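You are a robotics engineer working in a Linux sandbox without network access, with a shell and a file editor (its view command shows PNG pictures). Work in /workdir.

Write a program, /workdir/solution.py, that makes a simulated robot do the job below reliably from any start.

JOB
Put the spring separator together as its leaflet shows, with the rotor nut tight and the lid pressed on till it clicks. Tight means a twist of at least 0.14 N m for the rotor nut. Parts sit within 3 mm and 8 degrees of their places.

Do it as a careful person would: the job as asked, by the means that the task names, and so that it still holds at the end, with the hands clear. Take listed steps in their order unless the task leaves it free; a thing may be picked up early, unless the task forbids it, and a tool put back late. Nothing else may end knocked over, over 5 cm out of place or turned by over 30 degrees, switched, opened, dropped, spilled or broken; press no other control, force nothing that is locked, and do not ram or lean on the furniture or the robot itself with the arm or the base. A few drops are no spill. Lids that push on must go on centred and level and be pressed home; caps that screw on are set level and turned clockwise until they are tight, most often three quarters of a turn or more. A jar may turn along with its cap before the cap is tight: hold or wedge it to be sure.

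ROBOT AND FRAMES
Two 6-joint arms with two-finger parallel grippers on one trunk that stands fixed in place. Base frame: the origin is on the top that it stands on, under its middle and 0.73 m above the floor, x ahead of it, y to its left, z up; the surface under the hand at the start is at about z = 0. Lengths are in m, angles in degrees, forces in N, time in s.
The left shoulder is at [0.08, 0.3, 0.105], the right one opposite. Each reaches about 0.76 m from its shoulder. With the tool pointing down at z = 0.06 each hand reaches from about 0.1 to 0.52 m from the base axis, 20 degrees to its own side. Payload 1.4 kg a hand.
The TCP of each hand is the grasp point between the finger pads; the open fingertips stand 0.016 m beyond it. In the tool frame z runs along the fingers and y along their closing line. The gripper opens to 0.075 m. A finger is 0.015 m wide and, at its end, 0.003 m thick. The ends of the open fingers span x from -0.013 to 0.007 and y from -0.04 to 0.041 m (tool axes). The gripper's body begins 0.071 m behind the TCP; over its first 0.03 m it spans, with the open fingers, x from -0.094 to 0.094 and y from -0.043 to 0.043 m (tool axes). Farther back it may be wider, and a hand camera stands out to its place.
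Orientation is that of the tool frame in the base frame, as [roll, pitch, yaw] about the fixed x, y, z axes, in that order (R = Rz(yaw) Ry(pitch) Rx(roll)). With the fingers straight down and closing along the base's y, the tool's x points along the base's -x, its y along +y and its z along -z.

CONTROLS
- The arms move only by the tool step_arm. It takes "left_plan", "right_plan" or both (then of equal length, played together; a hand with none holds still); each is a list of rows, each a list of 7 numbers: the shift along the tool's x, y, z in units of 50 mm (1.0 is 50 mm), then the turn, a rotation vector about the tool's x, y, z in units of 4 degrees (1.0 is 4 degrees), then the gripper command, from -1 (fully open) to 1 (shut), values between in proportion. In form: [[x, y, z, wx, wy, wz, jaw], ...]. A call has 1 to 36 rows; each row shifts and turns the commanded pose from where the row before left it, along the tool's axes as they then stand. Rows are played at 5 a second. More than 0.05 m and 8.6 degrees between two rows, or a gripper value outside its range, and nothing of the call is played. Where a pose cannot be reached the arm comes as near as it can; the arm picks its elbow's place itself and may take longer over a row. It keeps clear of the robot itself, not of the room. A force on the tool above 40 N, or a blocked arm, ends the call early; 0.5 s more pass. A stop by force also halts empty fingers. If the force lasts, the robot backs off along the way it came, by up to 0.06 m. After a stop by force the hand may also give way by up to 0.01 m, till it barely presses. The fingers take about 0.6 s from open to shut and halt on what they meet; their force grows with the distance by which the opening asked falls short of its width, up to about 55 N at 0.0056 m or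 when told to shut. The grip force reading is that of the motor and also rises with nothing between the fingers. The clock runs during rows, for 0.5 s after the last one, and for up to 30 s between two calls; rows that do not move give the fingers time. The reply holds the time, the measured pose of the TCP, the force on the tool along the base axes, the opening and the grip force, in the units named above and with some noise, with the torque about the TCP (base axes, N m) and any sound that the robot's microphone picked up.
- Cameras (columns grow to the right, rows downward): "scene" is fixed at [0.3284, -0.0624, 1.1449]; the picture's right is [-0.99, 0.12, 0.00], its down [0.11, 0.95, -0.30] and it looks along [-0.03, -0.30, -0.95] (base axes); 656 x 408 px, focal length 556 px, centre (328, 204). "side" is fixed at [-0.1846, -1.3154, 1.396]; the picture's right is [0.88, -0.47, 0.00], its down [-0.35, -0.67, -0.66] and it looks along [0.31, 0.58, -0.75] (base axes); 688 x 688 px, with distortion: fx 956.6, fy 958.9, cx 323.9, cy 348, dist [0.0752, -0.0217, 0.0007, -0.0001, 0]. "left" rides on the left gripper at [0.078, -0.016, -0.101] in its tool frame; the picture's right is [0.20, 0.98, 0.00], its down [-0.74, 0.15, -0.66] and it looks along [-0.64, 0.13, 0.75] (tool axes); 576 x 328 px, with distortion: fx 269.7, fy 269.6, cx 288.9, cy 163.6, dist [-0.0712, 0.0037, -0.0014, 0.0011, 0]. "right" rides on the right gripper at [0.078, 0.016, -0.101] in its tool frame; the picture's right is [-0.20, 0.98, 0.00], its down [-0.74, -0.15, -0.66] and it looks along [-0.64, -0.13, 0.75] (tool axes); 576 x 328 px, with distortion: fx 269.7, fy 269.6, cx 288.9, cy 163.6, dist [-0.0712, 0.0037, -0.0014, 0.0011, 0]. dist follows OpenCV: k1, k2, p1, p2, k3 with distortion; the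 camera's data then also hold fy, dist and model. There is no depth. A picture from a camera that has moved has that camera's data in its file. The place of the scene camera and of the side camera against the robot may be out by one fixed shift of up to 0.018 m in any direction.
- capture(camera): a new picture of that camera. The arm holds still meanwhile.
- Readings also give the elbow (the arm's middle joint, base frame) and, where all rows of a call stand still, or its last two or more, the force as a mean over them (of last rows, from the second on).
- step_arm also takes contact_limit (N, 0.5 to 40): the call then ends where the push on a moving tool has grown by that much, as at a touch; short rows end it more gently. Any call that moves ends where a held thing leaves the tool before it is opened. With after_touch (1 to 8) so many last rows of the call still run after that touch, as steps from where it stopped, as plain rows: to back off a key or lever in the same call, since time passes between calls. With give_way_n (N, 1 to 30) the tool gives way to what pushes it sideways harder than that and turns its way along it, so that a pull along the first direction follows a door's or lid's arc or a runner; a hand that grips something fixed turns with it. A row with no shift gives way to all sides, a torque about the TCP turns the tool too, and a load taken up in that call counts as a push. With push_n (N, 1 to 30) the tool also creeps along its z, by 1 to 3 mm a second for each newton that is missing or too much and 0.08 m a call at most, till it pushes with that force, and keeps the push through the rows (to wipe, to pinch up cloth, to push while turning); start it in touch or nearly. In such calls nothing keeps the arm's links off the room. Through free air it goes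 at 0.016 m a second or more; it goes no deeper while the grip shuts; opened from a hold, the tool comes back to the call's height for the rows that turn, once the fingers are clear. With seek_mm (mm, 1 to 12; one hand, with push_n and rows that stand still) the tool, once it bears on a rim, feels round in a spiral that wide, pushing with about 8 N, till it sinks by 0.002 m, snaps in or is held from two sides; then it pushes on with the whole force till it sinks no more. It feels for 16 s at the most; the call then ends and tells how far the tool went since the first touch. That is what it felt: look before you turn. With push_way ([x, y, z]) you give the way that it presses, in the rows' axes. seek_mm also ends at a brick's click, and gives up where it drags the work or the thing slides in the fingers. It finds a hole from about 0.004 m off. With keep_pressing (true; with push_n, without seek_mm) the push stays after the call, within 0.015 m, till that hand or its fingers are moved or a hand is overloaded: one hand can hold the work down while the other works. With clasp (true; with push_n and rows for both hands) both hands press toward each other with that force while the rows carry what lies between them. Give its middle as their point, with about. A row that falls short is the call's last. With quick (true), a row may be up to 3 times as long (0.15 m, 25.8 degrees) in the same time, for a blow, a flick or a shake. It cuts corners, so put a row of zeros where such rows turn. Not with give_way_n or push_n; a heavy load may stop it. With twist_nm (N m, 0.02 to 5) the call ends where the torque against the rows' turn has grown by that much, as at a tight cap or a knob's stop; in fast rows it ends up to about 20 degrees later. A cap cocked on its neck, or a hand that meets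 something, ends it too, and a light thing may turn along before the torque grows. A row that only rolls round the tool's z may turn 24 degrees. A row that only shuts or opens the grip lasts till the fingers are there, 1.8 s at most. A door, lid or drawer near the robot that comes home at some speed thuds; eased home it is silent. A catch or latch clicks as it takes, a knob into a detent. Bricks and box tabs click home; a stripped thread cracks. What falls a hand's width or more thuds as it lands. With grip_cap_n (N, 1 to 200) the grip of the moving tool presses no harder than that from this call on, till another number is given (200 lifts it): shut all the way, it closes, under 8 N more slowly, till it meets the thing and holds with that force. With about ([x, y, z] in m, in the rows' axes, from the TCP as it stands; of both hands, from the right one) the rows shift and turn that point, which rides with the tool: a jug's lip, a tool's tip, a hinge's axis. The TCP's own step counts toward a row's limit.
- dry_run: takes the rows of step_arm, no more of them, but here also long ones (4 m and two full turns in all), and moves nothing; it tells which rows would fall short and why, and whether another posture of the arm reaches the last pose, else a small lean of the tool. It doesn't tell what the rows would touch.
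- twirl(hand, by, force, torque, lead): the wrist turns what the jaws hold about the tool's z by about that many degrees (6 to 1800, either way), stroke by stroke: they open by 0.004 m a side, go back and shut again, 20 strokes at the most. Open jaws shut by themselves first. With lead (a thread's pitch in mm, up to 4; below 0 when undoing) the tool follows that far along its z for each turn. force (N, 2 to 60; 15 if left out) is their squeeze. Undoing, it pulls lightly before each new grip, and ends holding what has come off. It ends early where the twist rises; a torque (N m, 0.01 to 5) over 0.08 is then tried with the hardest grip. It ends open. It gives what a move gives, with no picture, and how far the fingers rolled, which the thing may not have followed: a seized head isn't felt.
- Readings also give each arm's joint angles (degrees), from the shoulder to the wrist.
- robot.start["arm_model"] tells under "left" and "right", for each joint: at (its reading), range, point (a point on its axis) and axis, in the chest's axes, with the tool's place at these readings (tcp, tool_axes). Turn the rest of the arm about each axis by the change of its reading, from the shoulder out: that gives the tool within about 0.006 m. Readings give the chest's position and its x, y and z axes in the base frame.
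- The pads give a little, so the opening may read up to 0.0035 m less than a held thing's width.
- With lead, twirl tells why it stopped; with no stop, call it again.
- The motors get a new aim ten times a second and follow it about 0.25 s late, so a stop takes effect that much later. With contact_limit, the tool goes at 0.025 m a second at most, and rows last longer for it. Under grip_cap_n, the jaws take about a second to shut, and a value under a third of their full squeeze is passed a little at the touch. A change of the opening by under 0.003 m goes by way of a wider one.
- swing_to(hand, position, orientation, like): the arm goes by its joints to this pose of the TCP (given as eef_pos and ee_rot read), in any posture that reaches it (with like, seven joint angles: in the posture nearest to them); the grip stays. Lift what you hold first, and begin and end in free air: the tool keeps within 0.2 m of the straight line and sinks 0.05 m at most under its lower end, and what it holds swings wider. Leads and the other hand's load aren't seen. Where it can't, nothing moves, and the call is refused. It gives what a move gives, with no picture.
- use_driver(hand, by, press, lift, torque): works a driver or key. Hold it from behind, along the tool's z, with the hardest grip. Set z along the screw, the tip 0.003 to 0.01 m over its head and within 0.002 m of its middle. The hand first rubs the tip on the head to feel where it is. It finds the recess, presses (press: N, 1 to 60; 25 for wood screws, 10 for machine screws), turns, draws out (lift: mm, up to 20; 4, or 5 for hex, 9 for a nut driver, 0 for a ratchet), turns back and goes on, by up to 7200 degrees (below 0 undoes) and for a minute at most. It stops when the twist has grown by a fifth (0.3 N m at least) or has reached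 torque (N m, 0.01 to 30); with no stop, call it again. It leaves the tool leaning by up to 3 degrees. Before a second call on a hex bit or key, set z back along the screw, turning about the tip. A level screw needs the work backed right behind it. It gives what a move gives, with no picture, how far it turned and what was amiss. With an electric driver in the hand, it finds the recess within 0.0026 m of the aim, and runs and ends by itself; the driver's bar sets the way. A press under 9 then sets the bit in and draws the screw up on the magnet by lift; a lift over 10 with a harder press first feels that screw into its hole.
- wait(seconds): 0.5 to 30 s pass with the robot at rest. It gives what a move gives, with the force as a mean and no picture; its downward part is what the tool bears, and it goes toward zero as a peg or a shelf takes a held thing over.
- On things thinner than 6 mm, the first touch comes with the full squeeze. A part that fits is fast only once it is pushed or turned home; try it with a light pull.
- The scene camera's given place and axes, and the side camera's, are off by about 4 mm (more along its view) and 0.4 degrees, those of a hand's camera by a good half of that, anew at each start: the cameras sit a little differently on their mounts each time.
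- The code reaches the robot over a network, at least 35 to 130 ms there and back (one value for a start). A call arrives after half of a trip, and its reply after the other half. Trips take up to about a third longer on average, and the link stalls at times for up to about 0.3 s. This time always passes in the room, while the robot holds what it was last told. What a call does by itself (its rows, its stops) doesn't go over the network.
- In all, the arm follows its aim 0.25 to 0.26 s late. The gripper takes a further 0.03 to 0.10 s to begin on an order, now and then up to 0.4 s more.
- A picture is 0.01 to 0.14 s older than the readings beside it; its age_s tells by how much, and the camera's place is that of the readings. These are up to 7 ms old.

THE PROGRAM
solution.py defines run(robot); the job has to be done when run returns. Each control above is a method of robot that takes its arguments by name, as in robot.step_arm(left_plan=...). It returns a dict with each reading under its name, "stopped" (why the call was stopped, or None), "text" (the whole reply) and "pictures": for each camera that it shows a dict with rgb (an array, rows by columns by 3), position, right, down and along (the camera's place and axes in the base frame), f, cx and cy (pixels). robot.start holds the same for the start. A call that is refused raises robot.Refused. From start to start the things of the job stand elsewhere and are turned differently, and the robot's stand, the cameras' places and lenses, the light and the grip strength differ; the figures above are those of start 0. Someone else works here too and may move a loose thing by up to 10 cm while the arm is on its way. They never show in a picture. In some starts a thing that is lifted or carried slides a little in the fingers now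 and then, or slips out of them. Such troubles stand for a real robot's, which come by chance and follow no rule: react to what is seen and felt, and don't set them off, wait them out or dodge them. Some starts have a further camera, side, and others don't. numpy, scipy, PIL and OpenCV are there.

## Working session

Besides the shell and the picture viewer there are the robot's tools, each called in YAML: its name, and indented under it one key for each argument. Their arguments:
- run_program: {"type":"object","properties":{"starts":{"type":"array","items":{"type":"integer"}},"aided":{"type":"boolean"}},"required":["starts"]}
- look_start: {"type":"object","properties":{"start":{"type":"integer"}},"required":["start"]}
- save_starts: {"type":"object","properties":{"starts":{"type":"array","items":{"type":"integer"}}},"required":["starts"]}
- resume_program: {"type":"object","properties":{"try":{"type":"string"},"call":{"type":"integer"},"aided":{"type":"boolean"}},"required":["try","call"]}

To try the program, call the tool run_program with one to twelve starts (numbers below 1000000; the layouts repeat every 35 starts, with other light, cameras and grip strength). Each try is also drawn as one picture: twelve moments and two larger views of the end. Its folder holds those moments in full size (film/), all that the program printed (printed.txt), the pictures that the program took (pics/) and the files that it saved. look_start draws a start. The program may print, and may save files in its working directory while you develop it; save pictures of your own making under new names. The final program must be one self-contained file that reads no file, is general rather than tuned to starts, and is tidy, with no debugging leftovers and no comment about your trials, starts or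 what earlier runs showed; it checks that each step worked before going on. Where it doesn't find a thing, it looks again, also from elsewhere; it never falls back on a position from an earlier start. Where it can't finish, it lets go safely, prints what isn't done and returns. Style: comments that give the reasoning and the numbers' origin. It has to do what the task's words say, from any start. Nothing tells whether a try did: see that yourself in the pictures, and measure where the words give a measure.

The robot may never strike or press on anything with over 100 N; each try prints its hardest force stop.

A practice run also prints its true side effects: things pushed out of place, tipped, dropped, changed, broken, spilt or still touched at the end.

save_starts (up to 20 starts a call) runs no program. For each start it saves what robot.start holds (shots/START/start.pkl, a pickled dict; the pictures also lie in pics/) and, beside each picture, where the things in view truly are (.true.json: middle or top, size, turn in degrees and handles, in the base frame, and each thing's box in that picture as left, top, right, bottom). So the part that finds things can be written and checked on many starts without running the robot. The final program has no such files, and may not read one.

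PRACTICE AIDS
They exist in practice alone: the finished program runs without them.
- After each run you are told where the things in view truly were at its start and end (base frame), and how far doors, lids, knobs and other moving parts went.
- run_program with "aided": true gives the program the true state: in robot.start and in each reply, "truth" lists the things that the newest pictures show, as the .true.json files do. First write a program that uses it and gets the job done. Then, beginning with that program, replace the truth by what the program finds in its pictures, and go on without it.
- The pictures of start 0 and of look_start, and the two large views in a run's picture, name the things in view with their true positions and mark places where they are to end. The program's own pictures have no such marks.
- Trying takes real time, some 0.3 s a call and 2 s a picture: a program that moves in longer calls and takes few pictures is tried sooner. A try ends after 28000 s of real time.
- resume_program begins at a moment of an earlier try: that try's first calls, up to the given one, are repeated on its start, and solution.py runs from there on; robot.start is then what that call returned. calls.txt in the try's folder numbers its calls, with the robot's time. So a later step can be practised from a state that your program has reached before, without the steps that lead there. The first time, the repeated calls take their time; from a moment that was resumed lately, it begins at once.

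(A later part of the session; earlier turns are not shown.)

run_program:
  starts: [5,4]
  aided: true

```text
start 5: the program ran to its end; ended at 651 s after 404 calls; force stops 0; side effects: ss lid is still touched; picture: runs/016_start5/film.png
truly, at the start (base frame, m): catch cup middle [0.404, -0.128, 0.028], turned -89.0 degrees; orange rotor middle [0.26, 0.055, 0.013], turned 174.0 degrees; separator drum middle [0.412, 0.142, 0.031], turned -96.0 degrees; chute gate middle [0.439, -0.057, 0.006], turned -18.0 degrees; feed hopper middle [0.43, -0.276, 0.023], turned 162.0 degrees; rotor nut middle [0.375, 0.006, 0.007], turned -46.0 degrees; drum lid middle [0.312, -0.275, 0.014], turned 17.0 degrees; thumb nut middle [0.333, 0.333, 0.007], turned 90.0 degrees; press bridge middle [0.413, 0.368, 0.006], turned -86.0 degrees; thumb nut middle [0.323, 0.403, 0.007], turned 90.0 degrees; spring separator leaflet middle [0.581, -0.078, 0.133], turned -91.0 degrees; hand press leaflet middle [0.582, 0.538, 0.133], turned -90.0 degrees; gate rest middle [0.188, -0.102, 0.007], turned 0.0 degrees
truly, at the end (base frame, m): catch cup middle [0.298, -0.131, 0.034], turned -89.0 degrees; orange rotor middle [0.298, -0.032, 0.086], turned 180.0 degrees; separator drum middle [0.298, -0.062, 0.102], turned -90.0 degrees; chute gate middle [0.298, -0.1, 0.115], turned 90.0 degrees; feed hopper middle [0.43, -0.276, 0.023], turned 162.0 degrees; rotor nut middle [0.298, -0.032, 0.106], turned 98.0 degrees; drum lid middle [0.299, -0.028, 0.153], turned -28.0 degrees; palm knob middle [0.233, 0.378, 0.015], turned 90.0 degrees; gate rest middle [0.188, -0.102, 0.007], turned 0.0 degrees; thumb nut middle [0.333, 0.333, 0.007], turned 90.0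 degrees; thumb nut middle [0.323, 0.403, 0.007], turned 90.0 degrees; press bridge middle [0.413, 0.368, 0.006], turned -86.0 degrees; brass die middle [0.193, 0.523, 0.008], turned -84.0 degrees; spring separator leaflet middle [0.581, -0.078, 0.133], turned -91.0 degrees; return spring middle [0.308, 0.688, 0.025], turned 90.0 degrees; hand press leaflet middle [0.582, 0.538, 0.133], turned -90.0 degrees
Traceback (most recent call last):
  File "solution.py", line 1689, in run
    try: main(robot)
         ~~~~^^^^^^^
  File "solution.py", line 1641, in main
    fitter.fit(part)
    ~~~~~~~~~~^^^^^^
  File "solution.py", line 1629, in fit
    self.insert(arm)
    ~~~~~~~~~~~^^^^^
  File "solution.py", line 1603, in insert
    self.enter(job, entry, 4 if part is world.gate else 2.5)
    ~~~~~~~~~~^^^^^^^^^^^^^^^^^^^^^^^^^^^^^^^^^^^^^^^^^^^^^^
  File "solution.py", line 1562, in enter
    raise Setback('the %s does not go in' % job.arm.load.name)
<run_path>.Setback: the lid does not go in

calls 404 real 932 cpu 65

start 4: the program ran to its end; ended at 391 s after 243 calls; force stops 0; side effects: ss rotor is still touched; ss nut is still touched; picture: runs/016_start4/film.png
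truly, at the start (base frame, m): catch cup middle [0.48, -0.317, 0.028], turned -151.0 degrees; orange rotor middle [0.174, -0.018, 0.013], turned 113.0 degrees; separator drum middle [0.344, 0.093, 0.031], turned 57.0 degrees; chute gate middle [0.151, -0.218, 0.006], turned -51.0 degrees; feed hopper middle [0.365, -0.32, 0.023], turned -103.0 degrees; rotor nut middle [0.18, -0.111, 0.007], turned -153.0 degrees; drum lid middle [0.251, -0.357, 0.014], turned -93.0 degrees; thumb nut middle [0.383, 0.283, 0.007], turned 90.0 degrees; thumb nut middle [0.373, 0.353, 0.007], turned 90.0 degrees; press bridge middle [0.463, 0.318, 0.006], turned -86.0 degrees; palm knob middle [0.283, 0.328, 0.015], turned 90.0 degrees; gate rest middle [0.238, -0.152, 0.007], turned 0.0 degrees; brass die middle [0.243, 0.473, 0.008], turned -84.0 degrees; spring separator leaflet middle [0.632, -0.122, 0.133], turned -90.0 degrees; hand press leaflet middle [0.632, 0.488, 0.133], turned -90.0 degrees; press ram middle [0.448, 0.673, 0.045], turned -95.0 degrees
truly, at the end (base frame, m): catch cup middle [0.348, -0.181, 0.034], turned 28.0 degrees; orange rotor middle [0.348, -0.082, 0.086], turned 10.0 degrees; separator drum middle [0.344, 0.093, 0.031], turned 57.0 degrees; chute gate middle [0.151, -0.218, 0.006], turned -51.0 degrees; feed hopper middle [0.365, -0.32, 0.023], turned -103.0 degrees; rotor nut middle [0.348, -0.082, 0.107], turned -83.0 degrees; drum lid middle [0.251, -0.357, 0.014], turned -93.0 degrees; gate rest middle [0.238, -0.152, 0.007], turned 0.0 degrees; palm knob middle [0.283, 0.328, 0.015], turned 90.0 degrees; thumb nut middle [0.373, 0.353, 0.007], turned 90.0 degrees; thumb nut middle [0.383, 0.283, 0.007], turned 90.0 degrees; brass die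 middle [0.243, 0.473, 0.008], turned -84.0 degrees; spring separator leaflet middle [0.632, -0.122, 0.133], turned -90.0 degrees; press bridge middle [0.463, 0.318, 0.006], turned -86.0 degrees; return spring middle [0.358, 0.638, 0.025], turned 90.0 degrees
^^^^^^^^^^^^^^^^^^^^^^^^^^^^^^^^^^^^^^^^^
  File "solution.py", line 796, in play
    self.read(self.robot.step_arm(**{self.name + '_plan': rows[first:first + 36]}, **options))
              ~~~~~~~~~~~~~~~~~~~^^^^^^^^^^^^^^^^^^^^^^^^^^^^^^^^^^^^^^^^^^^^^^^^^^^^^^^^^^^^
  File "solution.py", line 1663, in call
    r = getattr(s.robot, name)(**k)
           ~~~~~~~~~~~~^^
Refused: row 1 steps farther than a row can; nothing moved

calls 243 real 569 cpu 28
```

```bash
cd /workdir; sed -n '/ERRAND right rotor nut/,/ERRAND right drum/p' runs/016_start5/log.txt | grep -v '^way\|^\[' | cut -c1-215
```

```text
ERRAND right rotor nut seat w 24.2 gap 40.2 t 120.4
look right base 0.54 rotor 0.60 r nut 0.62 drum 0.60  gate 0.66
shut [-0.56 -0.12 -0.5   0.05  0.   -0.04] 23.7 60.3 [-0.52 -0.32 -0.51  0.05  0.   -0.04]
look right base 0.49 rotor 0.65 drum 0.64  gate 0.70
  load rotor nut merit 0.63 share 0.23 moved [ 0.05 -0.21 -0.21 -0.75  0.79  0.2 ] open 23.7
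look right base 0.62 rotor 0.68 drum 0.67  gate 0.61
  load rotor nut merit 0.61 share 0.44 moved [-0.09  0.02  0.08  0.06 -0.39 -0.02] open 23.7
   hover 16.0 [ 1.36 -0.27 18.03 -0.71  0.07 -0.11] lead [0. 0. 0.] F [-0.1  0.1  1.5] M [-0.06, 0.0, -0.04] lag [ 0.22 -0.3  -0.05 -0.04 -0.01  0.34] open 23.7  
look right base 0.56  rest 0.39 h cup 0.69 rotor 0.55 drum 0.70
  load rotor nut merit 0.63 share 0.45 moved [-0.82 -0.31  1.27 -0.06 -0.36  0.17] open 23.7
   hover 13.0 [ 1.14  0.13 13.58  0.06 -0.27  0.24] lead [ 0.57 -0.61 -1.22] F [ 0.1 -0.3 -0.4] M [0.01, -0.03, -0.01] lag [ 0.16  0.09 -0.56  0.56 -0.27 -0.08] open 23.7  
   hover 12.0 [ 1.16 -0.63 12.89 -0.06 -0.21  0.22] lead [ 1.17 -0.95 -1.57] F [-0.3  0.3 -0.4] M [0.0, 0.02, 0.0] lag [ 0.31  0.1  -0.72  0.56 -0.22  0.09] open 23.7  
   hover 11.5 [-0.58 -0.35 11.21 -0.02 -0.29  0.22] lead [ 1.51 -1.66 -2.11] F [ 0.1  0.  -0.1] M [-0.01, 0.01, -0.02] lag [ 0.11  0.18 -0.68  0.52 -0.29 -0.13] open 23.7  
   hover 11.5 [-0.14  0.28 10.67  0.16 -0.23  0.25] lead [ 1.1  -1.63 -1.93] F [0.1 1.2 0.9] M [0.01, 0.02, -0.02] lag [ 0.16  0.26 -0.63  0.56 -0.22 -0.1 ] open 23.7  
   press 2.5 0.0 [ 0.93  0.48  5.17  0.82 -0.64  0.25] lead [ 1.14 -1.44 -1.43] F [-0.6  0.8  0.2] M [-0.2, -0.02, -0.07] lag [ 0.13  0.2  -0.72  0.29 -0.52 -0.18] open 23.7  
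   press 3.0 0.0 [ 0.99  0.04  4.84  0.35 -0.48  0.28] lead [ 1.14 -1.44 -1.43] F [3.5 3.3 6.6] M [-0.19, 0.23, -0.06] lag [ 0.2  -0.28 -1.49  0.85 -0.42 -0.13] open 23.7  
   press 3.0 0.0 [ 0.99  0.04  4.84  0.35 -0.48  0.28] lead [ 1.14 -1.44 -1.43] F [4.  3.1 7.1] M [-0.33, 0.23, -0.01] lag [ 0.2  -0.27 -1.58  0.91 -0.41 -0.13] open 23.7  
stroke 234 12
   twist 204 [ 1.04 -0.36  4.84  0.01 -0.55  0.67] lead [ 1.14 -1.44 -1.43] F [-0.8 -0.3  1.8] M [-0.23, 0.17, 0.09] lag [ 0.14 -0.61 -0.85  0.18 -0.49 -0.54] open 23.7  
   twist 168 [ 1.42 -0.69  4.65 -0.11 -0.42  0.55] lead [ 1.14 -1.44 -1.43] F [2.8 4.  3.7] M [-0.02, 0.06, 0.08] lag [ 0.24 -0.64 -0.75 -0.13 -0.08 -0.31] open 23.7  
   twist 132 [ 1.67 -0.24  4.7  -0.05 -0.5   0.78] lead [ 1.14 -1.44 -1.43] F [2.8 2.3 4.5] M [-0.04, 0.2, 0.07] lag [ 0.29 -0.7  -0.7  -0.18  0.07 -0.5 ] open 23.7  
   twist 102 [ 2.04 -0.41  4.29  0.1  -0.57  0.64] lead [ 1.14 -1.44 -1.43] F [-1.8 -1.8  1.4] M [-0.05, -0.02, 0.04] lag [ 0.19 -0.78 -0.48 -0.36  0.12 -0.46] open 23.7  
   twist 72 [ 2.   -0.39  4.27  0.12 -0.3   0.31] lead [ 1.14 -1.44 -1.43] F [-4.4 -3.2  0.5] M [0.01, -0.15, 0.04] lag [ 0.1  -0.69 -0.7   0.06  0.03 -0.22] open 23.7  
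   twist 42 [ 2.12  0.13  4.44  0.2  -0.25  0.79] lead [ 1.14 -1.44 -1.43] F [3.2 4.  4.2] M [-0.09, 0.05, 0.07] lag [ 0.09 -0.74 -0.67  0.07 -0.04 -0.71] open 23.7  
   twist 12 [ 2.04 -0.02  4.01  0.01 -0.26  0.69] lead [ 1.14 -1.44 -1.43] F [-3.6 -1.4  0. ] M [0.05, -0.35, -0.03] lag [ 0.13 -0.66 -0.64  0.31 -0.1  -0.57] open 23.7  
look right base 0.57  rest 0.49 h cup 0.58 rotor 0.62  gate 0.56 opper 0.37
  load rotor nut merit 0.65 share 0.46 moved [ 0.18 -0.08 -0.26  0.02  0.11  0.05] open 23.7
   twist 204 [-0.13 -0.5   3.94 -0.07 -0.08  0.23] lead [ 1.14 -1.44 -1.43] F [-1.8 -1.6  1.3] M [0.06, 0.09, 0.07] lag [ 0.21 -0.55 -0.84  0.18  0.01 -0.05] open 23.3  
   twist 168 [-0.47 -0.5   3.69 -0.21  0.17  0.51] lead [ 1.14 -1.44 -1.43] F [-1.  -3.6  1.1] M [0.07, 0.24, 0.03] lag [ 0.32 -0.55 -0.84  0.33  0.33 -0.24] open 23.3  
   twist 132 [-1.1  -0.86  3.65 -0.2  -0.04  0.54] lead [ 1.14 -1.44 -1.43] F [ 0.  -1.   2.1] M [-0.02, 0.23, 0.12] lag [ 0.28 -0.85 -0.46  0.21  0.23 -0.28] open 23.3  
   twist 102 [-0.67 -1.21  3.76 -0.13  0.1   0.61] lead [ 1.14 -1.44 -1.43] F [-3.4 -1.7  0.8] M [0.02, -0.07, 0.07] lag [ 0.23 -0.67 -0.73  0.47 -0.05 -0.37] open 23.3  
   twist 72 [-0.93 -0.64  3.39 -0.2   0.01  0.65] lead [ 1.14 -1.44 -1.43] F [-0.2 -1.9  1.9] M [0.39, -0.15, 0.05] lag [ 0.42 -0.57 -0.77  0.45 -0.12 -0.24] open 23.3  
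   twist 42 [-0.5  -0.96  3.49 -0.02  0.12  0.66] lead [ 1.14 -1.44 -1.43] F [1.1 0.6 4.4] M [0.18, -0.1, 0.09] lag [ 0.31 -0.73 -0.63  0.29 -0.42 -0.36] open 23.3  
   twist 12 [-1.03 -1.21  3.39  0.17  0.16  0.61] lead [ 1.14 -1.44 -1.43] F [-2.8 -2.5 -0.2] M [-0.07, 0.04, 0.09] lag [ 0.5  -0.89 -0.39 -0.03 -0.41 -0.12] open 23.3  
look right base 0.52  rest 0.50 h cup 0.55 rotor 0.65  gate 0.53
  load rotor nut merit 0.68 share 0.43 moved [-2.31 -0.03 -0.14  0.08 -0.35  0.  ] open 23.3
   twist 204 [ 0.1  -0.75  4.45 -0.03 -0.23  0.24] lead [ 1.14 -1.44 -1.43] F [3.1 2.8 3.5] M [-0.3, 0.32, 0.02] lag [ 0.14 -0.51 -0.93  0.19 -0.16 -0.11] open 23.7  
   twist 168 [ 0.09 -0.64  4.39 -0.26 -0.02  0.51] lead [ 1.14 -1.44 -1.43] F [-2.  -2.7 -0.6] M [0.14, 0.06, 0.08] lag [ 0.31 -0.62 -0.78  0.16  0.26 -0.23] open 23.7  
   twist 132 [ 0.21 -0.85  4.26 -0.03 -0.25  0.57] lead [ 1.14 -1.44 -1.43] F [-2.  -2.1 -0.5] M [-0.13, -0.01, 0.07] lag [ 0.19 -0.79 -0.53 -0.01  0.05 -0.38] open 23.7  
   twist 102 [ 0.34 -0.82  4.19 -0.19 -0.3   0.6 ] lead [ 1.14 -1.44 -1.43] F [1.5 2.9 3.9] M [0.06, -0.03, 0.08] lag [ 0.32 -0.75 -0.6   0.12  0.23 -0.3 ] open 23.7  
   twist 72 [ 0.42 -0.69  3.98 -0.04 -0.4   0.47] lead [ 1.14 -1.44 -1.43] F [-0.9 -1.1  3. ] M [0.02, -0.02, 0.08] lag [ 0.37 -0.8  -0.5   0.08  0.21 -0.12] open 23.7  
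   twist 42 [ 0.58 -0.64  4.01 -0.31 -0.22  0.43] lead [ 1.14 -1.44 -1.43] F [-4.5 -4.8  0.6] M [0.35, -0.22, 0.08] lag [ 0.3  -0.34 -1.18  0.77 -0.07 -0.14] open 23.7  
   twist 12 [ 0.71 -0.48  3.89 -0.21 -0.25  0.87] lead [ 1.14 -1.44 -1.43] F [-0.6 -0.6  2.2] M [0.33, -0.47, 0.03] lag [ 0.27 -0.37 -1.1   0.67 -0.22 -0.61] open 23.7  
look right base 0.58  rest 0.51 h cup 0.56 rotor 0.65  gate 0.53 opper 0.44
  load rotor nut merit 0.69 share 0.44 moved [-0.49  0.11 -0.07 -0.28  0.04 -0.07] open 23.7
   twist 204 [ 0.87 -0.7   3.69 -0.16 -0.24  0.61] lead [ 1.14 -1.44 -1.43] F [4.5 4.9 6.6] M [-0.04, 0.01, 0.12] lag [ 0.27 -0.59 -0.85  0.1  -0.14 -0.35] open 24.1  
   twist 168 [ 1.26  0.07  3.51 -0.04 -0.14  0.53] lead [ 1.14 -1.44 -1.43] F [5.5 5.1 5.3] M [-0.12, 0.15, 0.1] lag [ 0.37 -0.46 -1.    0.2   0.   -0.17] open 24.1  
   twist 132 [ 0.83  0.66  3.53 -0.04 -0.24  0.66] lead [ 1.14 -1.44 -1.43] F [4.5 3.8 5. ] M [0.0, 0.09, 0.08] lag [ 0.41 -0.59 -0.85  0.11  0.07 -0.25] open 24.1  
   twist 102 [ 0.91 -0.34  3.16  0.07 -0.18  0.62] lead [ 1.14 -1.44 -1.43] F [1.9 0.9 3.3] M [-0.04, -0.01, 0.06] lag [ 0.2  -0.63 -0.7   0.03 -0.06 -0.42] open 24.1  
   twist 72 [ 0.96 -0.39  3.33  0.02 -0.03  0.49] lead [ 1.14 -1.44 -1.43] F [3.4 3.1 3. ] M [-0.02, -0.11, 0.04] lag [ 0.14 -0.56 -0.91  0.34 -0.17 -0.34] open 24.1  
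   twist 42 [ 1.21 -0.24  2.83  0.07 -0.15  0.37] lead [ 1.14 -1.44 -1.43] F [-0.8  0.8  2. ] M [-0.04, -0.05, 0.11] lag [ 0.18 -0.69 -0.58  0.13 -0.12 -0.19] open 24.1  
   twist 12 [ 1.2  -0.48  2.93 -0.09 -0.36  0.76] lead [ 1.14 -1.44 -1.43] F [-0.3  1.4  2.6] M [0.19, -0.45, 0.04] lag [ 0.29 -0.48 -1.01  0.66 -0.05 -0.47] open 24.1  
look right base 0.59  rest 0.51 h cup 0.57 rotor 0.65  gate 0.51 opper 0.43
  load rotor nut merit 0.70 share 0.44 moved [ 0.1   0.01 -0.45 -0.03  0.75 -0.01] open 24.1
   twist 204 [ 0.8  -0.62  1.73 -0.22 -0.21  0.24] lead [ 1.14 -1.44 -1.43] F [-1.2 -1.7  1.9] M [0.07, 0.09, 0.05] lag [ 0.3  -0.65 -0.72 -0.05 -0.11  0.03] open 23.3  
   twist 168 [ 0.23 -0.27  1.53 -0.12 -0.01  0.26] lead [ 1.14 -1.44 -1.43] F [-3.  -2.6  0. ] M [0.11, -0.05, 0.08] lag [ 0.31 -0.55 -0.86  0.2   0.13  0.02] open 23.3  
   twist 132 [ 0.   -0.83  1.62  0.01 -0.17  0.29] lead [ 1.14 -1.44 -1.43] F [3.3 4.1 4.6] M [-0.12, -0.07, 0.12] lag [ 0.16 -0.76 -0.63  0.11  0.01 -0.13] open 23.3  
   twist 102 [-0.3  -0.23  1.51 -0.22 -0.23  0.28] lead [ 1.14 -1.44 -1.43] F [-1.3 -2.8  0.9] M [0.14, 0.1, 0.04] lag [ 0.43 -0.7  -0.66  0.21  0.27  0.12] open 23.3  
   twist 72 [-0.36 -0.49  1.22 -0.18 -0.03  0.15] lead [ 1.14 -1.44 -1.43] F [-3.  -3.1  0.5] M [0.26, -0.18, 0.04] lag [ 0.34 -0.52 -0.86  0.49 -0.02  0.19] open 23.3  
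   twist 42 [-0.13 -0.67  1.34 -0.12 -0.23  0.31] lead [ 1.14 -1.44 -1.43] F [-1.6 -0.6  1.6] M [0.26, 0.01, 0.07] lag [ 0.42 -0.55 -0.92  0.56 -0.01  0.11] open 23.3  
   twist 12 [ 0.16 -0.43  1.   -0.08 -0.48  0.61] lead [ 1.14 -1.44 -1.43] F [-2.8 -2.8  1.1] M [0.26, -0.27, 0.04] lag [ 0.48 -0.29 -1.19  0.73  0.06 -0.13] open 23.3  
look right base 0.56  rest 0.50 h cup 0.51 rotor 0.68  gate 0.52
  load rotor nut merit 0.67 share 0.43 moved [-1.38 -0.09 -1.03 -0.31  0.21  0.14] open 23.3
   twist 204 [ 0.4  -0.82  0.44 -0.15 -0.28  0.23] lead [ 1.14 -1.44 -1.43] F [4.3 5.  5.7] M [-0.19, 0.06, 0.1] lag [ 0.18 -0.61 -0.8   0.03 -0.24 -0.07] open 23.7  
   twist 168 [ 1.29 -0.16  0.14 -0.17 -0.36  0.12] lead [ 1.14 -1.44 -1.43] F [1.4 0.8 4.2] M [0.01, 0.06, 0.12] lag [ 0.34 -0.7  -0.63 -0.23 -0.01  0.2 ] open 23.7  
   twist 132 [ 0.98 -0.54  0.05 -0.11 -0.33  0.64] lead [ 1.14 -1.44 -1.43] F [-0.5 -1.   2. ] M [-0.08, 0.17, 0.01] lag [ 0.26 -0.69 -0.69 -0.07  0.09 -0.4 ] open 23.7  
   twist 102 [ 1.03 -0.63  0.44 -0.02 -0.39  0.27] lead [ 1.14 -1.44 -1.43] F [3.1 3.3 5.9] M [0.0, -0.09, 0.08] lag [ 0.23 -0.77 -0.68  0.03  0.18 -0.07] open 23.7  
   twist 72 [-0.   -0.09  0.31 -0.03 -0.3   0.31] lead [ 1.14 -1.44 -1.43] F [4.8 4.6 6.1] M [0.06, 0.11, 0.06] lag [ 0.42 -0.68 -0.7   0.19  0.17  0.09] open 23.7  
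   twist 42 [ 1.06 -0.25 -0.05  0.06 -0.28  0.19] lead [ 1.14 -1.44 -1.43] F [-5.5 -4.8 -0.2] M [0.21, -0.25, 0.06] lag [ 0.26 -0.67 -0.65  0.22  0.09  0.08] open 23.7  
   twist 12 [ 0.66 -0.78 -0.46  0.03 -0.34  0.5 ] lead [ 1.14 -1.44 -1.43] F [-3.8 -3.1  0.7] M [-0.01, -0.1, 0.07] lag [ 0.41 -0.61 -0.72  0.43  0.04 -0.08] open 23.7  
    track hopper share 0.15 merit 0.34 chi 1.8
look right base 0.57  rest 0.50 h cup 0.45 rotor 0.64  gate 0.51
  load rotor nut merit 0.71 share 0.43 moved [-1.12 -0.09 -1.19 -0.12  0.08  0.12] open 23.7
   twist 204 [ 1.06 -0.85 -0.64 -0.02 -0.25  0.44] lead [ 1.14 -1.44 -1.43] F [0.8 0.9 2.7] M [-0.06, 0.03, 0.04] lag [ 0.26 -0.41 -1.08  0.26 -0.29 -0.21] open 23.7  
   twist 168 [ 1.27 -1.1  -0.66  0.02 -0.21  0.24] lead [ 1.14 -1.44 -1.43] F [-1.1 -1.8  2.3] M [0.12, 0.05, 0.08] lag [ 0.17 -0.37 -1.16  0.21 -0.15 -0.08] open 23.7  
   twist 132 [ 1.1  -0.61 -0.76  0.12 -0.2   0.06] lead [ 1.14 -1.44 -1.43] F [4.  4.4 5.7] M [-0.01, 0.06, 0.12] lag [ 0.12 -0.54 -0.9   0.09 -0.09  0.07] open 23.7  
   twist 102 [ 0.24  0.25 -1.   -0.    0.    0.48] lead [ 1.14 -1.44 -1.43] F [-0.4 -0.6  1.7] M [0.4, -0.05, 0.05] lag [ 0.3  -0.48 -0.94  0.3  -0.08 -0.18] open 23.7  
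   twist 72 [ 0.41 -0.14 -1.39  0.07  0.12  0.34] lead [ 1.14 -1.44 -1.43] F [-3.5 -4.3  1.1] M [0.13, -0.1, 0.1] lag [ 0.15 -0.57 -0.78  0.22 -0.27 -0.18] open 23.7  
   twist 42 [-0.18 -0.79 -1.17 -0.2  -0.29  0.24] lead [ 1.14 -1.44 -1.43] F [-2.8 -4.2  0. ] M [0.52, -0.3, 0.1] lag [ 0.45 -0.49 -1.03  0.7   0.07  0.21] open 23.7  
   twist 12 [ 0.87 -0.43 -1.11 -0.01 -0.38  0.57] lead [ 1.14 -1.44 -1.43] F [1.2 1.2 2.8] M [0.17, -0.38, 0.09] lag [ 0.36 -0.51 -0.96  0.61  0.07 -0.21] open 23.7  
look right base 0.60  rest 0.50 rotor 0.72  gate 0.51 opper 0.48
  load rotor nut merit 0.69 share 0.42 moved [-1.6  -0.1  -1.06 -0.17 -0.22  0.16] open 23.7
   twist 204 [ 1.62 -0.77 -1.1   0.1  -0.36  0.11] lead [ 1.14 -1.44 -1.43] F [ 0.5 -2.   1.3] M [0.04, 0.02, 0.08] lag [ 0.27 -0.32 -1.24  0.31 -0.43  0.15] open 23.3  
   twist 168 [ 0.86 -1.05 -1.06  0.1  -0.23 -0.1 ] lead [ 1.14 -1.44 -1.43] F [4.9 5.2 6.2] M [-0.01, 0.21, 0.05] lag [ 0.1  -0.42 -1.1   0.2  -0.21  0.2 ] open 23.3  
   twist 132 [ 0.91 -0.81 -1.53  0.06 -0.15  0.21] lead [ 1.14 -1.44 -1.43] F [2.9 3.5 4.4] M [-0.06, 0.1, 0.08] lag [ 0.12 -0.53 -0.83  0.07 -0.07 -0.09] open 23.3  
   twist 102 [ 0.71 -0.5  -1.92  0.02 -0.14  0.34] lead [ 1.14 -1.44 -1.43] F [-2.7 -1.   1.2] M [0.09, 0.02, 0.08] lag [ 0.19 -0.63 -0.71  0.08  0.   -0.15] open 23.3  
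   twist 72 [ 0.9  -0.72 -1.69 -0.03  0.05  0.09] lead [ 1.14 -1.44 -1.43] F [0.6 1.3 2.9] M [0.06, -0.12, 0.09] lag [ 0.09 -0.57 -0.91  0.44 -0.14  0.01] open 23.3  
   twist 42 [-0.   -0.54 -1.54 -0.06 -0.18  0.24] lead [ 1.14 -1.44 -1.43] F [2.6 3.5 4.8] M [0.51, -0.19, 0.05] lag [ 0.37 -0.59 -0.86  0.48 -0.01  0.13] open 23.3  
   twist 12 [ 0.52 -0.99 -1.8  -0.12 -0.45  0.43] lead [ 1.14 -1.44 -1.43] F [-2.3 -0.6  1.6] M [0.25, -0.35, 0.04] lag [ 0.45 -0.44 -0.98  0.73  0.06  0.03] open 23.3  
look right base 0.59  rest 0.53 rotor 0.69  gate 0.52
  load rotor nut merit 0.69 share 0.40 moved [-1.54  0.06 -1.62 -0.09  0.06 -0.1 ] open 23.3
   twist 204 [ 1.71 -0.53 -2.14  0.17 -0.06  0.13] lead [ 1.14 -1.44 -1.43] F [-2.5 -4.   0.3] M [0.08, 0.08, 0.05] lag [ 0.43 -0.17 -1.39  0.5  -0.2   0.27] open 23.7  
   twist 168 [ 0.94 -0.28 -2.49  0.21 -0.01  0.23] lead [ 1.14 -1.44 -1.43] F [-0.2 -2.3  1.2] M [0.12, 0.04, 0.06] lag [ 0.22 -0.26 -1.24  0.44 -0.23 -0.01] open 23.7  
   twist 132 [ 0.53  0.53 -2.66  0.12  0.25  0.33] lead [ 1.14 -1.44 -1.43] F [2.3 1.6 3.6] M [0.04, -0.03, 0.07] lag [ 0.28 -0.19 -1.37  0.66 -0.17 -0.04] open 23.7  
   twist 102 [ 0.77 -0.41 -2.78 -0.11  0.51  0.16] lead [ 1.14 -1.44 -1.43] F [-5.5 -6.2  0.8] M [0.22, -0.14, 0.02] lag [ 0.06  0.03 -1.68  1.01 -0.27 -0.07] open 23.7  
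   twist 72 [-0.05 -0.28 -2.82 -0.2   0.28 -0.11] lead [ 1.14 -1.44 -1.43] F [-3.6 -5.8  1. ] M [0.55, -0.09, 0.04] lag [ 0.18 -0.3  -1.23  0.78 -0.25  0.31] open 23.7  
   twist 42 [ 0.44 -0.46 -2.6  -0.38  0.11 -0.07] lead [ 1.14 -1.44 -1.43] F [3.1 2.9 4.6] M [0.31, -0.23, 0.04] lag [ 0.14 -0.28 -1.3   0.92 -0.32  0.21] open 23.7  
   twist 12 [ 0.31 -0.69 -2.8  -0.32 -0.24  0.53] lead [ 1.14 -1.44 -1.43] F [0.4 1.3 2.9] M [-0.05, 0.1, 0.11] lag [ 0.31 -0.31 -1.17  0.8  -0.2  -0.24] open 23.7  
look right base 0.58  rest 0.47 rotor 0.69  gate 0.50
  load rotor nut merit 0.68 share 0.42 moved [-1.73 -0.04 -1.71 -0.38  0.03  0.12] open 23.7
   twist 204 [ 1.26 -0.83 -2.66  0.45  0.04 -0.15] lead [ 1.14 -1.44 -1.43] F [-2.6 -4.  -0.4] M [0.1, 0.05, 0.06] lag [ 0.34  0.14 -1.79  0.86 -0.24  0.45] open 23.3  
   twist 168 [ 0.61 -0.4  -2.56  0.21 -0.02 -0.19] lead [ 1.14 -1.44 -1.43] F [5.  4.7 5.4] M [-0.02, 0.42, 0.07] lag [ 0.17 -0.32 -1.26  0.48 -0.21  0.36] open 23.3  
   twist 132 [-0.09  0.39 -2.87  0.06  0.43  0.11] lead [ 1.14 -1.44 -1.43] F [-1.5 -3.7  1.1] M [0.34, 0.15, 0.03] lag [ 0.28 -0.15 -1.41  0.83 -0.11  0.17] open 23.3  
   twist 102 [-0.43  0.33 -2.88 -0.19  0.49  0.03] lead [ 1.14 -1.44 -1.43] F [-3.3 -5.6  0.6] M [0.42, 0.19, 0.03] lag [ 0.29 -0.07 -1.56  1.05 -0.14  0.27] open 23.3  
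   twist 72 [-0.07 -0.59 -2.79 -0.28  0.33  1.07] lead [ 1.14 -1.44 -1.43] F [4.8 2.8 5. ] M [0.33, 0.06, 0.24] lag [ 0.19 -0.32 -1.23  0.74 -0.32 -0.88] open 23.3  
   twist 42 [-2.89 -1.85 -2.87 -0.62  0.07  1.69] lead [ 1.14 -1.44 -1.43] F [-1.8  0.6  1.9] M [0.18, -0.19, 0.18] lag [ 0.72 -0.31 -1.19  0.91 -0.26 -1.  ] open 23.3  
   twist 12 [-7.83 -3.88 -2.99 -1.09  1.14  3.08] lead [ 1.14 -1.44 -1.43] F [-2.3  0.5  2.3] M [-0.09, 0.05, 0.46] lag [ 0.89  0.04 -1.64  0.56 -1.6  -2.35] open 21.5  
look right base 0.50  rest 0.54 rotor 0.70  gate 0.51 opper 0.51
  load rotor nut merit 0.45 share 0.35 moved [-6.76  0.49 -4.78  0.48  0.54 -1.29] open 21.5
look right base 0.47  rest 0.49 h cup 0.65 rotor 0.62 r nut 0.52  gate 0.54
released rotor nut [-0.46 -0.47 -0.33 -0.03 -0.05 -0.  ]
ERRAND right drum seat w 24 gap 40 t 420.4
```

```bash
cd /workdir && sed -n '/ERRAND right drum/,$p' runs/016_start5/log.txt | grep -v '^way' | cut -c1-140 | head -120
```

```text
ERRAND right drum seat w 24 gap 40 t 420.4
[261]
look right drum 0.60
shut [-0.93 -0.08 -0.46 -0.11 -0.01  0.08] 23.7 59.6 [-0.86  0.01 -0.72  0.    0.19  0.08]
[271]
look right 
  load drum merit 0.56 share 0.30 moved [-1.66 -0.51  0.12 -0.51  0.27 -0.18] open 23.7
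[273]
look right base 0.51 rotor 0.59  gate 0.59
  load drum merit 0.56 share 0.31 moved [-0.47 -0.17  0.65 -0.77  0.49  0.52] open 23.7
   hover 14.0 [ 0.38 -2.68  9.68 -1.01 -1.34 -0.4 ] lead [0. 0. 0.] F [2.9 0.3 1.9] M [-0.1, 0.08, 0.03] lag [ 0.74  0.88 -0.63  0.92  0.91 
[275]
    track base share 0.22 merit 0.41 chi 87.3
look right h cup 0.81  gate 0.56
  load drum merit 0.52 share 0.31 moved [ 0.28 -0.05 -0.31 -0.18  0.02  0.28] open 23.7
   hover 11.0 [ 0.83 -1.54  9.59 -1.14 -1.25 -0.65] lead [1.61 0.23 2.59] F [-1.5 -0.8 -1.7] M [-0.04, 0.03, -0.03] lag [ 0.63  0.66 -0.45  
   hover 10.0 [-0.01 -1.59  8.63 -1.22 -1.36 -0.5 ] lead [2.54 0.73 3.43] F [-3.4 -1.7 -2.8] M [-0.11, 0.07, 0.04] lag [ 0.78  0.72 -0.39  0
   hover 9.5 [ 0.31  0.15  8.84 -1.13 -1.36 -0.55] lead [3.49 0.72 4.  ] F [-1.5 -0.4 -3.1] M [-0.05, -0.01, -0.01] lag [ 0.69  0.73 -0.43  
   press 2.5 0.0 [ 1.28  0.51  6.18 -1.12 -1.56 -0.57] lead [3.4  0.91 4.  ] F [ 0.3 -0.7  0.2] M [-0.07, 0.0, 0.01] lag [ 0.59  0.22 -0.77 
   press 2.5 0.0 [-0.25  0.87  4.69 -0.96 -1.26 -0.45] lead [3.4  0.91 4.  ] F [-0.2 -0.3  0.9] M [-0.04, 0.07, -0.05] lag [ 0.65  0.18 -0.8
   press 3.0 0.0 [-0.12  0.83  0.07 -0.87 -1.45 -0.51] lead [3.4  0.91 4.  ] F [ 0.   0.3 -0.2] M [0.1, 0.03, 0.02] lag [ 0.8   0.07 -0.34 -
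   press 3.0 0.0 [-1.57  1.3  -0.27 -0.8  -0.95 -0.54] lead [3.4  0.91 4.  ] F [2.2 1.2 3.8] M [0.22, 0.17, 0.06] lag [ 0.72 -0.08 -0.91 -0.
   press 3.0 0.0 [-1.57  1.3  -0.37 -0.8  -0.95 -0.54] lead [3.4  0.91 4.  ] F [1.8 0.3 2.4] M [0.19, 0.12, 0.06] lag [ 0.72 -0.08 -0.96 -0.
   press 3.0 0.0 [-1.57  1.3  -0.37 -0.8  -0.95 -0.54] lead [3.4  0.91 4.  ] F [2.  1.2 3.5] M [0.16, 0.15, 0.02] lag [ 0.72 -0.09 -0.98 -0.
[285]
look right base 0.46 h cup 0.85  gate 0.58
  load drum merit 0.48 share 0.26 moved [ 0.27  0.16 -0.17  0.37  0.09 -0.32] open 23.7
[289]
look right base 0.47 h cup 0.78 drum 0.64  gate 0.58
released drum [-1.04 -0.07  0.42 -0.41  0.36 -0.98]
errand chute gate 59
ERRAND right chute gate [ 436.02 -170.75    5.8 ] w 37 gap 53 t 457.8
[291]
look right base 0.42  gate 0.58
shut [ 1.34 -0.44  1.86  0.02  0.12  0.22] 35.9 60.0 [ 0.37 -0.1   2.58  0.2   0.01  0.11]
[304]
look right base 0.40
  load chute gate merit 0.50 share 0.72 moved [-2.68  0.03  1.34  0.19 -0.75 -0.04] open 35.9
[306]
look right h cup 0.61 lid 0.68 opper 0.66
  load chute gate merit 0.49 share 0.66 moved [-0.04 -0.33 -0.53 -0.87  2.28 -1.15] open 35.9
[313]
look right h cup 0.66  gate 0.57 lid 0.68 opper 0.61
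released chute gate [ 0.08 -3.99 -0.58  1.5   0.1   0.05]
ERRAND right chute gate seat w 21.6 gap 37.6 t 503.5
[315]
look right h cup 0.82  gate 0.50 opper 0.58
shut [-0.06 -0.76 -0.56  0.08  0.05  0.17] 20.7 60.0 [-0.02 -0.41 -0.57 -0.11  0.06  0.17]
[324]
look right h cup 0.66 opper 0.59
  load chute gate merit 0.66 share 0.46 moved [-0.16 -0.27 -0.78  0.43  1.18  0.46] open 20.7
[326]
look right base 0.37 rotor 0.41 r nut 0.66 drum 0.61
  load chute gate merit 0.69 share 0.46 moved [-0.39 -0.17  0.25  0.17 -0.15  0.17] open 20.7
   hover 27.7 [ 4.85 -1.27 30.74  0.07 -0.01 -0.24] lead [0. 0. 0.] F [ 5.5 -2.5  0.6] M [0.08, 0.12, 0.02] lag [ 1.08 -0.49 -0.17 -1.33  0.
[328]
    track gate rest share 0.19 merit 0.31 chi 2.3
look right base 0.38 rotor 0.42 r nut 0.65 drum 0.65
  load chute gate merit 0.64 share 0.45 moved [-0.2  -0.03  0.08 -0.22 -0.03 -0.22] open 20.7
   hover 24.7 [ 2.82 -0.68 27.63 -0.24 -0.03 -0.31] lead [-0.81 -2.89 -1.83] F [-1.4  0.8  1.3] M [0.0, 0.05, -0.03] lag [ 1.3  -0.93 -0.12 
   hover 23.7 [ 0.85 -0.7  24.04 -0.14 -0.01 -0.43] lead [-1.24 -4.   -3.59] F [-0.5 -0.5  1. ] M [-0.01, 0.03, -0.02] lag [ 1.11 -0.81 -0.0
   hover 23.2 [ 0.27 -0.23 22.6  -0.14  0.09 -0.43] lead [-1.67 -4.   -3.79] F [-0.7 -0.9  0.6] M [-0.01, 0.02, -0.02] lag [ 1.01 -0.75 -0.0
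   press 2.5 0.0 [-1.71  0.95 12.43  0.37  1.89 -0.58] lead [-1.82 -4.   -3.44] F [0.8 1.3 0.5] M [0.09, 0.02, 0.02] lag [ 1.19 -0.67  0.05 
[333]
    track drum share 0.57 merit 0.63 chi 56.3
look right base 0.39  rest 0.42 rotor 0.48 r nut 0.65 drum 0.63
  load chute gate merit 0.57 share 0.31 moved [ 0.57  0.03 -1.35  0.07 -2.41  0.59] open 20.7
drum [ 0.98  0.75  0.39  0.14  0.18 -1.08]
   press 3.0 0.0 [-3.2   1.12  2.54  0.94  2.55 -1.01] lead [-1.82 -4.   -3.44] F [0.3 0.8 1.2] M [-0.03, 0.04, 0.0] lag [ 1.02 -0.99 -0.02 
   press 3.0 0.0 [-0.29  0.32 -0.64  0.31  0.85 -0.55] lead [-1.82 -4.   -3.44] F [-0.3 -1.3  6.2] M [-0.12, 0.08, 0.05] lag [ 1.11 -1.26 -0
   press 3.0 0.0 [-0.67  0.39 -1.19  0.44  0.07 -0.52] lead [-1.82 -4.   -3.44] F [ 0.  -2.7  4.2] M [-0.11, 0.08, 0.04] lag [ 0.79 -1.24 -0
   press 3.0 0.0 [-0.62  0.44 -1.17  0.49 -0.03 -0.53] lead [-1.82 -4.   -3.44] F [-0.1 -2.4  4.3] M [-0.09, 0.07, 0.01] lag [ 0.77 -1.27 -0
[338]
    track drum share 0.49 merit 0.31 chi 166.4
look right base 0.41  rest 0.47 r nut 0.51
  load chute gate merit 0.62 share 0.22 moved [-0.81  0.14  1.88  0.28  2.24 -0.38] open 20.7
[342]
    track gate rest share 0.20 merit 0.31 chi 2.3
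    track drum share 0.71 merit 0.33 chi 52.9
look right base 0.37 h cup 0.73 r nut 0.60  gate 0.69
released chute gate [ 0.85 -0.13 -0.32  0.33  4.24  2.04]
ERRAND right lid seat w 32 gap 48 t 541.1
[344]
    track drum share 0.16 merit 0.17 chi 2.9
look right base 0.43  rest 0.40 h cup 0.65 lid 0.73 opper 0.70
shut [ 0.27 -0.19 -0.1   0.09  0.01 -0.12] 31.099999999999998 60.1 [-0.21 -0.18 -0.94  0.4   0.09 -0.12]
[354]
    track base share 0.31 merit 0.34 chi 2.5
look right  rest 0.42 h cup 0.55 opper 0.66
  load lid merit 0.77 share 0.73 moved [-0.84 -0.42 -1.54  0.52  0.02 -0.02] open 31.1
[356]
    track rotor share 0.22 merit 0.36 chi 6.5
    track drum share 0.41 merit 0.35 chi 85.0
look right r nut 0.63  gate 0.58
  load lid merit 0.72 share 0.73 moved [ 0.02  0.02  0.04 -0.01 -0.04 -0.01] open 31.1
   hover 13.2 [-3.28  5.26 16.6   0.36  0.11 -0.07] lead [0. 0. 0.] F [5.4 4.3 4.4] M [-0.01, 0.06, 0.06] lag [ 0.45  0.95 -1.82  0.5   0.11
[358]
    track rotor share 0.20 merit 0.35 chi 5.7
    track drum share 0.41 merit 0.33 chi 35.0
look right r nut 0.57  gate 0.56
  load lid merit 0.68 share 0.73 moved [ 0.01  0.02 -0.06  0.03 -0.02 -0.02] open 31.1
   hover 10.2 [-2.27  5.26 15.44  1.47  0.33 -0.17] lead [-0.91 -3.6  -2.05] F [0.5 1.6 3.5] M [0.04, 0.05, -0.07] lag [ 0.5   0.56 -1.96 -0
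   hover 9.2 [-2.76  5.35 15.14  2.06  0.45 -0.12] lead [-2.24 -4.   -4.  ] F [1.6 0.9 4.6] M [0.12, 0.02, 0.02] lag [ 0.41  0.28 -2.08 -0.3
   hover 8.7 [-3.57  5.34 15.01  2.26  0.47 -0.12] lead [-3.41 -4.   -4.  ] F [ 0.  -0.3  3.9] M [0.12, 0.03, 0.01] lag [ 0.39  0.26 -2.08 -
   hover 8.7 [-4.08  5.26 14.91  2.26  0.47 -0.12] lead [-4. -4. -4.] F [0.9 1.  4. ] M [0.12, 0.03, 0.02] lag [ 0.4   0.33 -2.14 -0.49 -0.1
   hover 8.7 [-4.01  5.33 14.91  2.26  0.47 -0.12] lead [-4. -4. -4.] F [1.1 0.6 3.6] M [0.11, 0.05, 0.0] lag [ 0.39  0.35 -2.16 -0.49 -0.1 
   hover 8.7 [-4.01  5.33 14.91  2.26  0.47 -0.12] lead [-4. -4. -4.] F [0.1 1.4 4.6] M [0.14, 0.04, 0.0] lag [ 0.39  0.35 -2.16 -0.49 -0.1 
   press 2.5 0.0 [-4.16  5.14 15.1   1.97  0.28 -0.1 ] lead [-4. -4. -4.] F [-1.3 -1.1  2.6] M [0.19, -0.01, 0.0] lag [ 0.53 -0.17 -1.58 -1.
   press 2.5 0.0 [-4.16  5.14 15.2   1.97  0.28 -0.1 ] lead [-4. -4. -4.] F [-0.4 -2.2  2.3] M [0.19, -0.04, 0.06] lag [ 0.53 -0.18 -1.55 -1
   press 2.5 3.0 [-3.    4.39 15.44  1.47  0.32  0.03] lead [-4. -4. -4.] F [-0.6 -0.6  2.6] M [0.17, -0.1, 0.01] lag [ 0.28  0.18 -2.13 -1.
   press 2.5 5.0 [-3.84  3.46 14.7   1.37  0.22  0.29] lead [-4. -4. -4.] F [-0.3 -1.1  2.7] M [0.2, -0.03, 0.02] lag [ 0.47  0.07 -1.79 -1.
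   hover 13.2 [-2.63  3.43 15.12  1.37  0.41 -0.03] lead [-4. -4. -4.] F [0.8 2.1 1.4] M [0.05, 0.0, -0.02] lag [ 0.18  0.76 -1.89 -0.27 -0.
[370]
    track drum share 0.41 merit 0.39 chi 123.9
look right r nut 0.48  gate 0.54
  load lid merit 0.69 share 0.73 moved [-0.01  0.   -0.02 -0.03 -0.2   0.01] open 31.1
   hover 10.2 [-4.05  3.64 14.99  1.77  0.37  0.03] lead [-4. -4. -4.] F [2.1 1.3 3.1] M [0.04, 0.05, 0.01] lag [ 0.44  0.48 -2.13 -0.15 -0.
   hover 9.2 [-3.83  3.72 14.89  1.77  0.37  0.03] lead [-3.89 -4.   -4.  ] F [0.9 0.9 2.9] M [0.08, 0.04, 0.01] lag [ 0.42  0.5  -2.36  0.0
   hover 8.7 [-3.83  3.72 14.79  1.77  0.37  0.03] lead [-3.91 -4.   -4.  ] F [1.1 0.6 3.7] M [0.07, 0.05, 0.03] lag [ 0.42  0.51 -2.46  0.1
   hover 8.7 [-3.83  3.72 14.79  1.77  0.37  0.03] lead [-3.92 -4.   -4.  ] F [0.8 0.8 4.4] M [0.07, 0.07, 0.02] lag [ 0.41  0.51 -2.47  0.1
```

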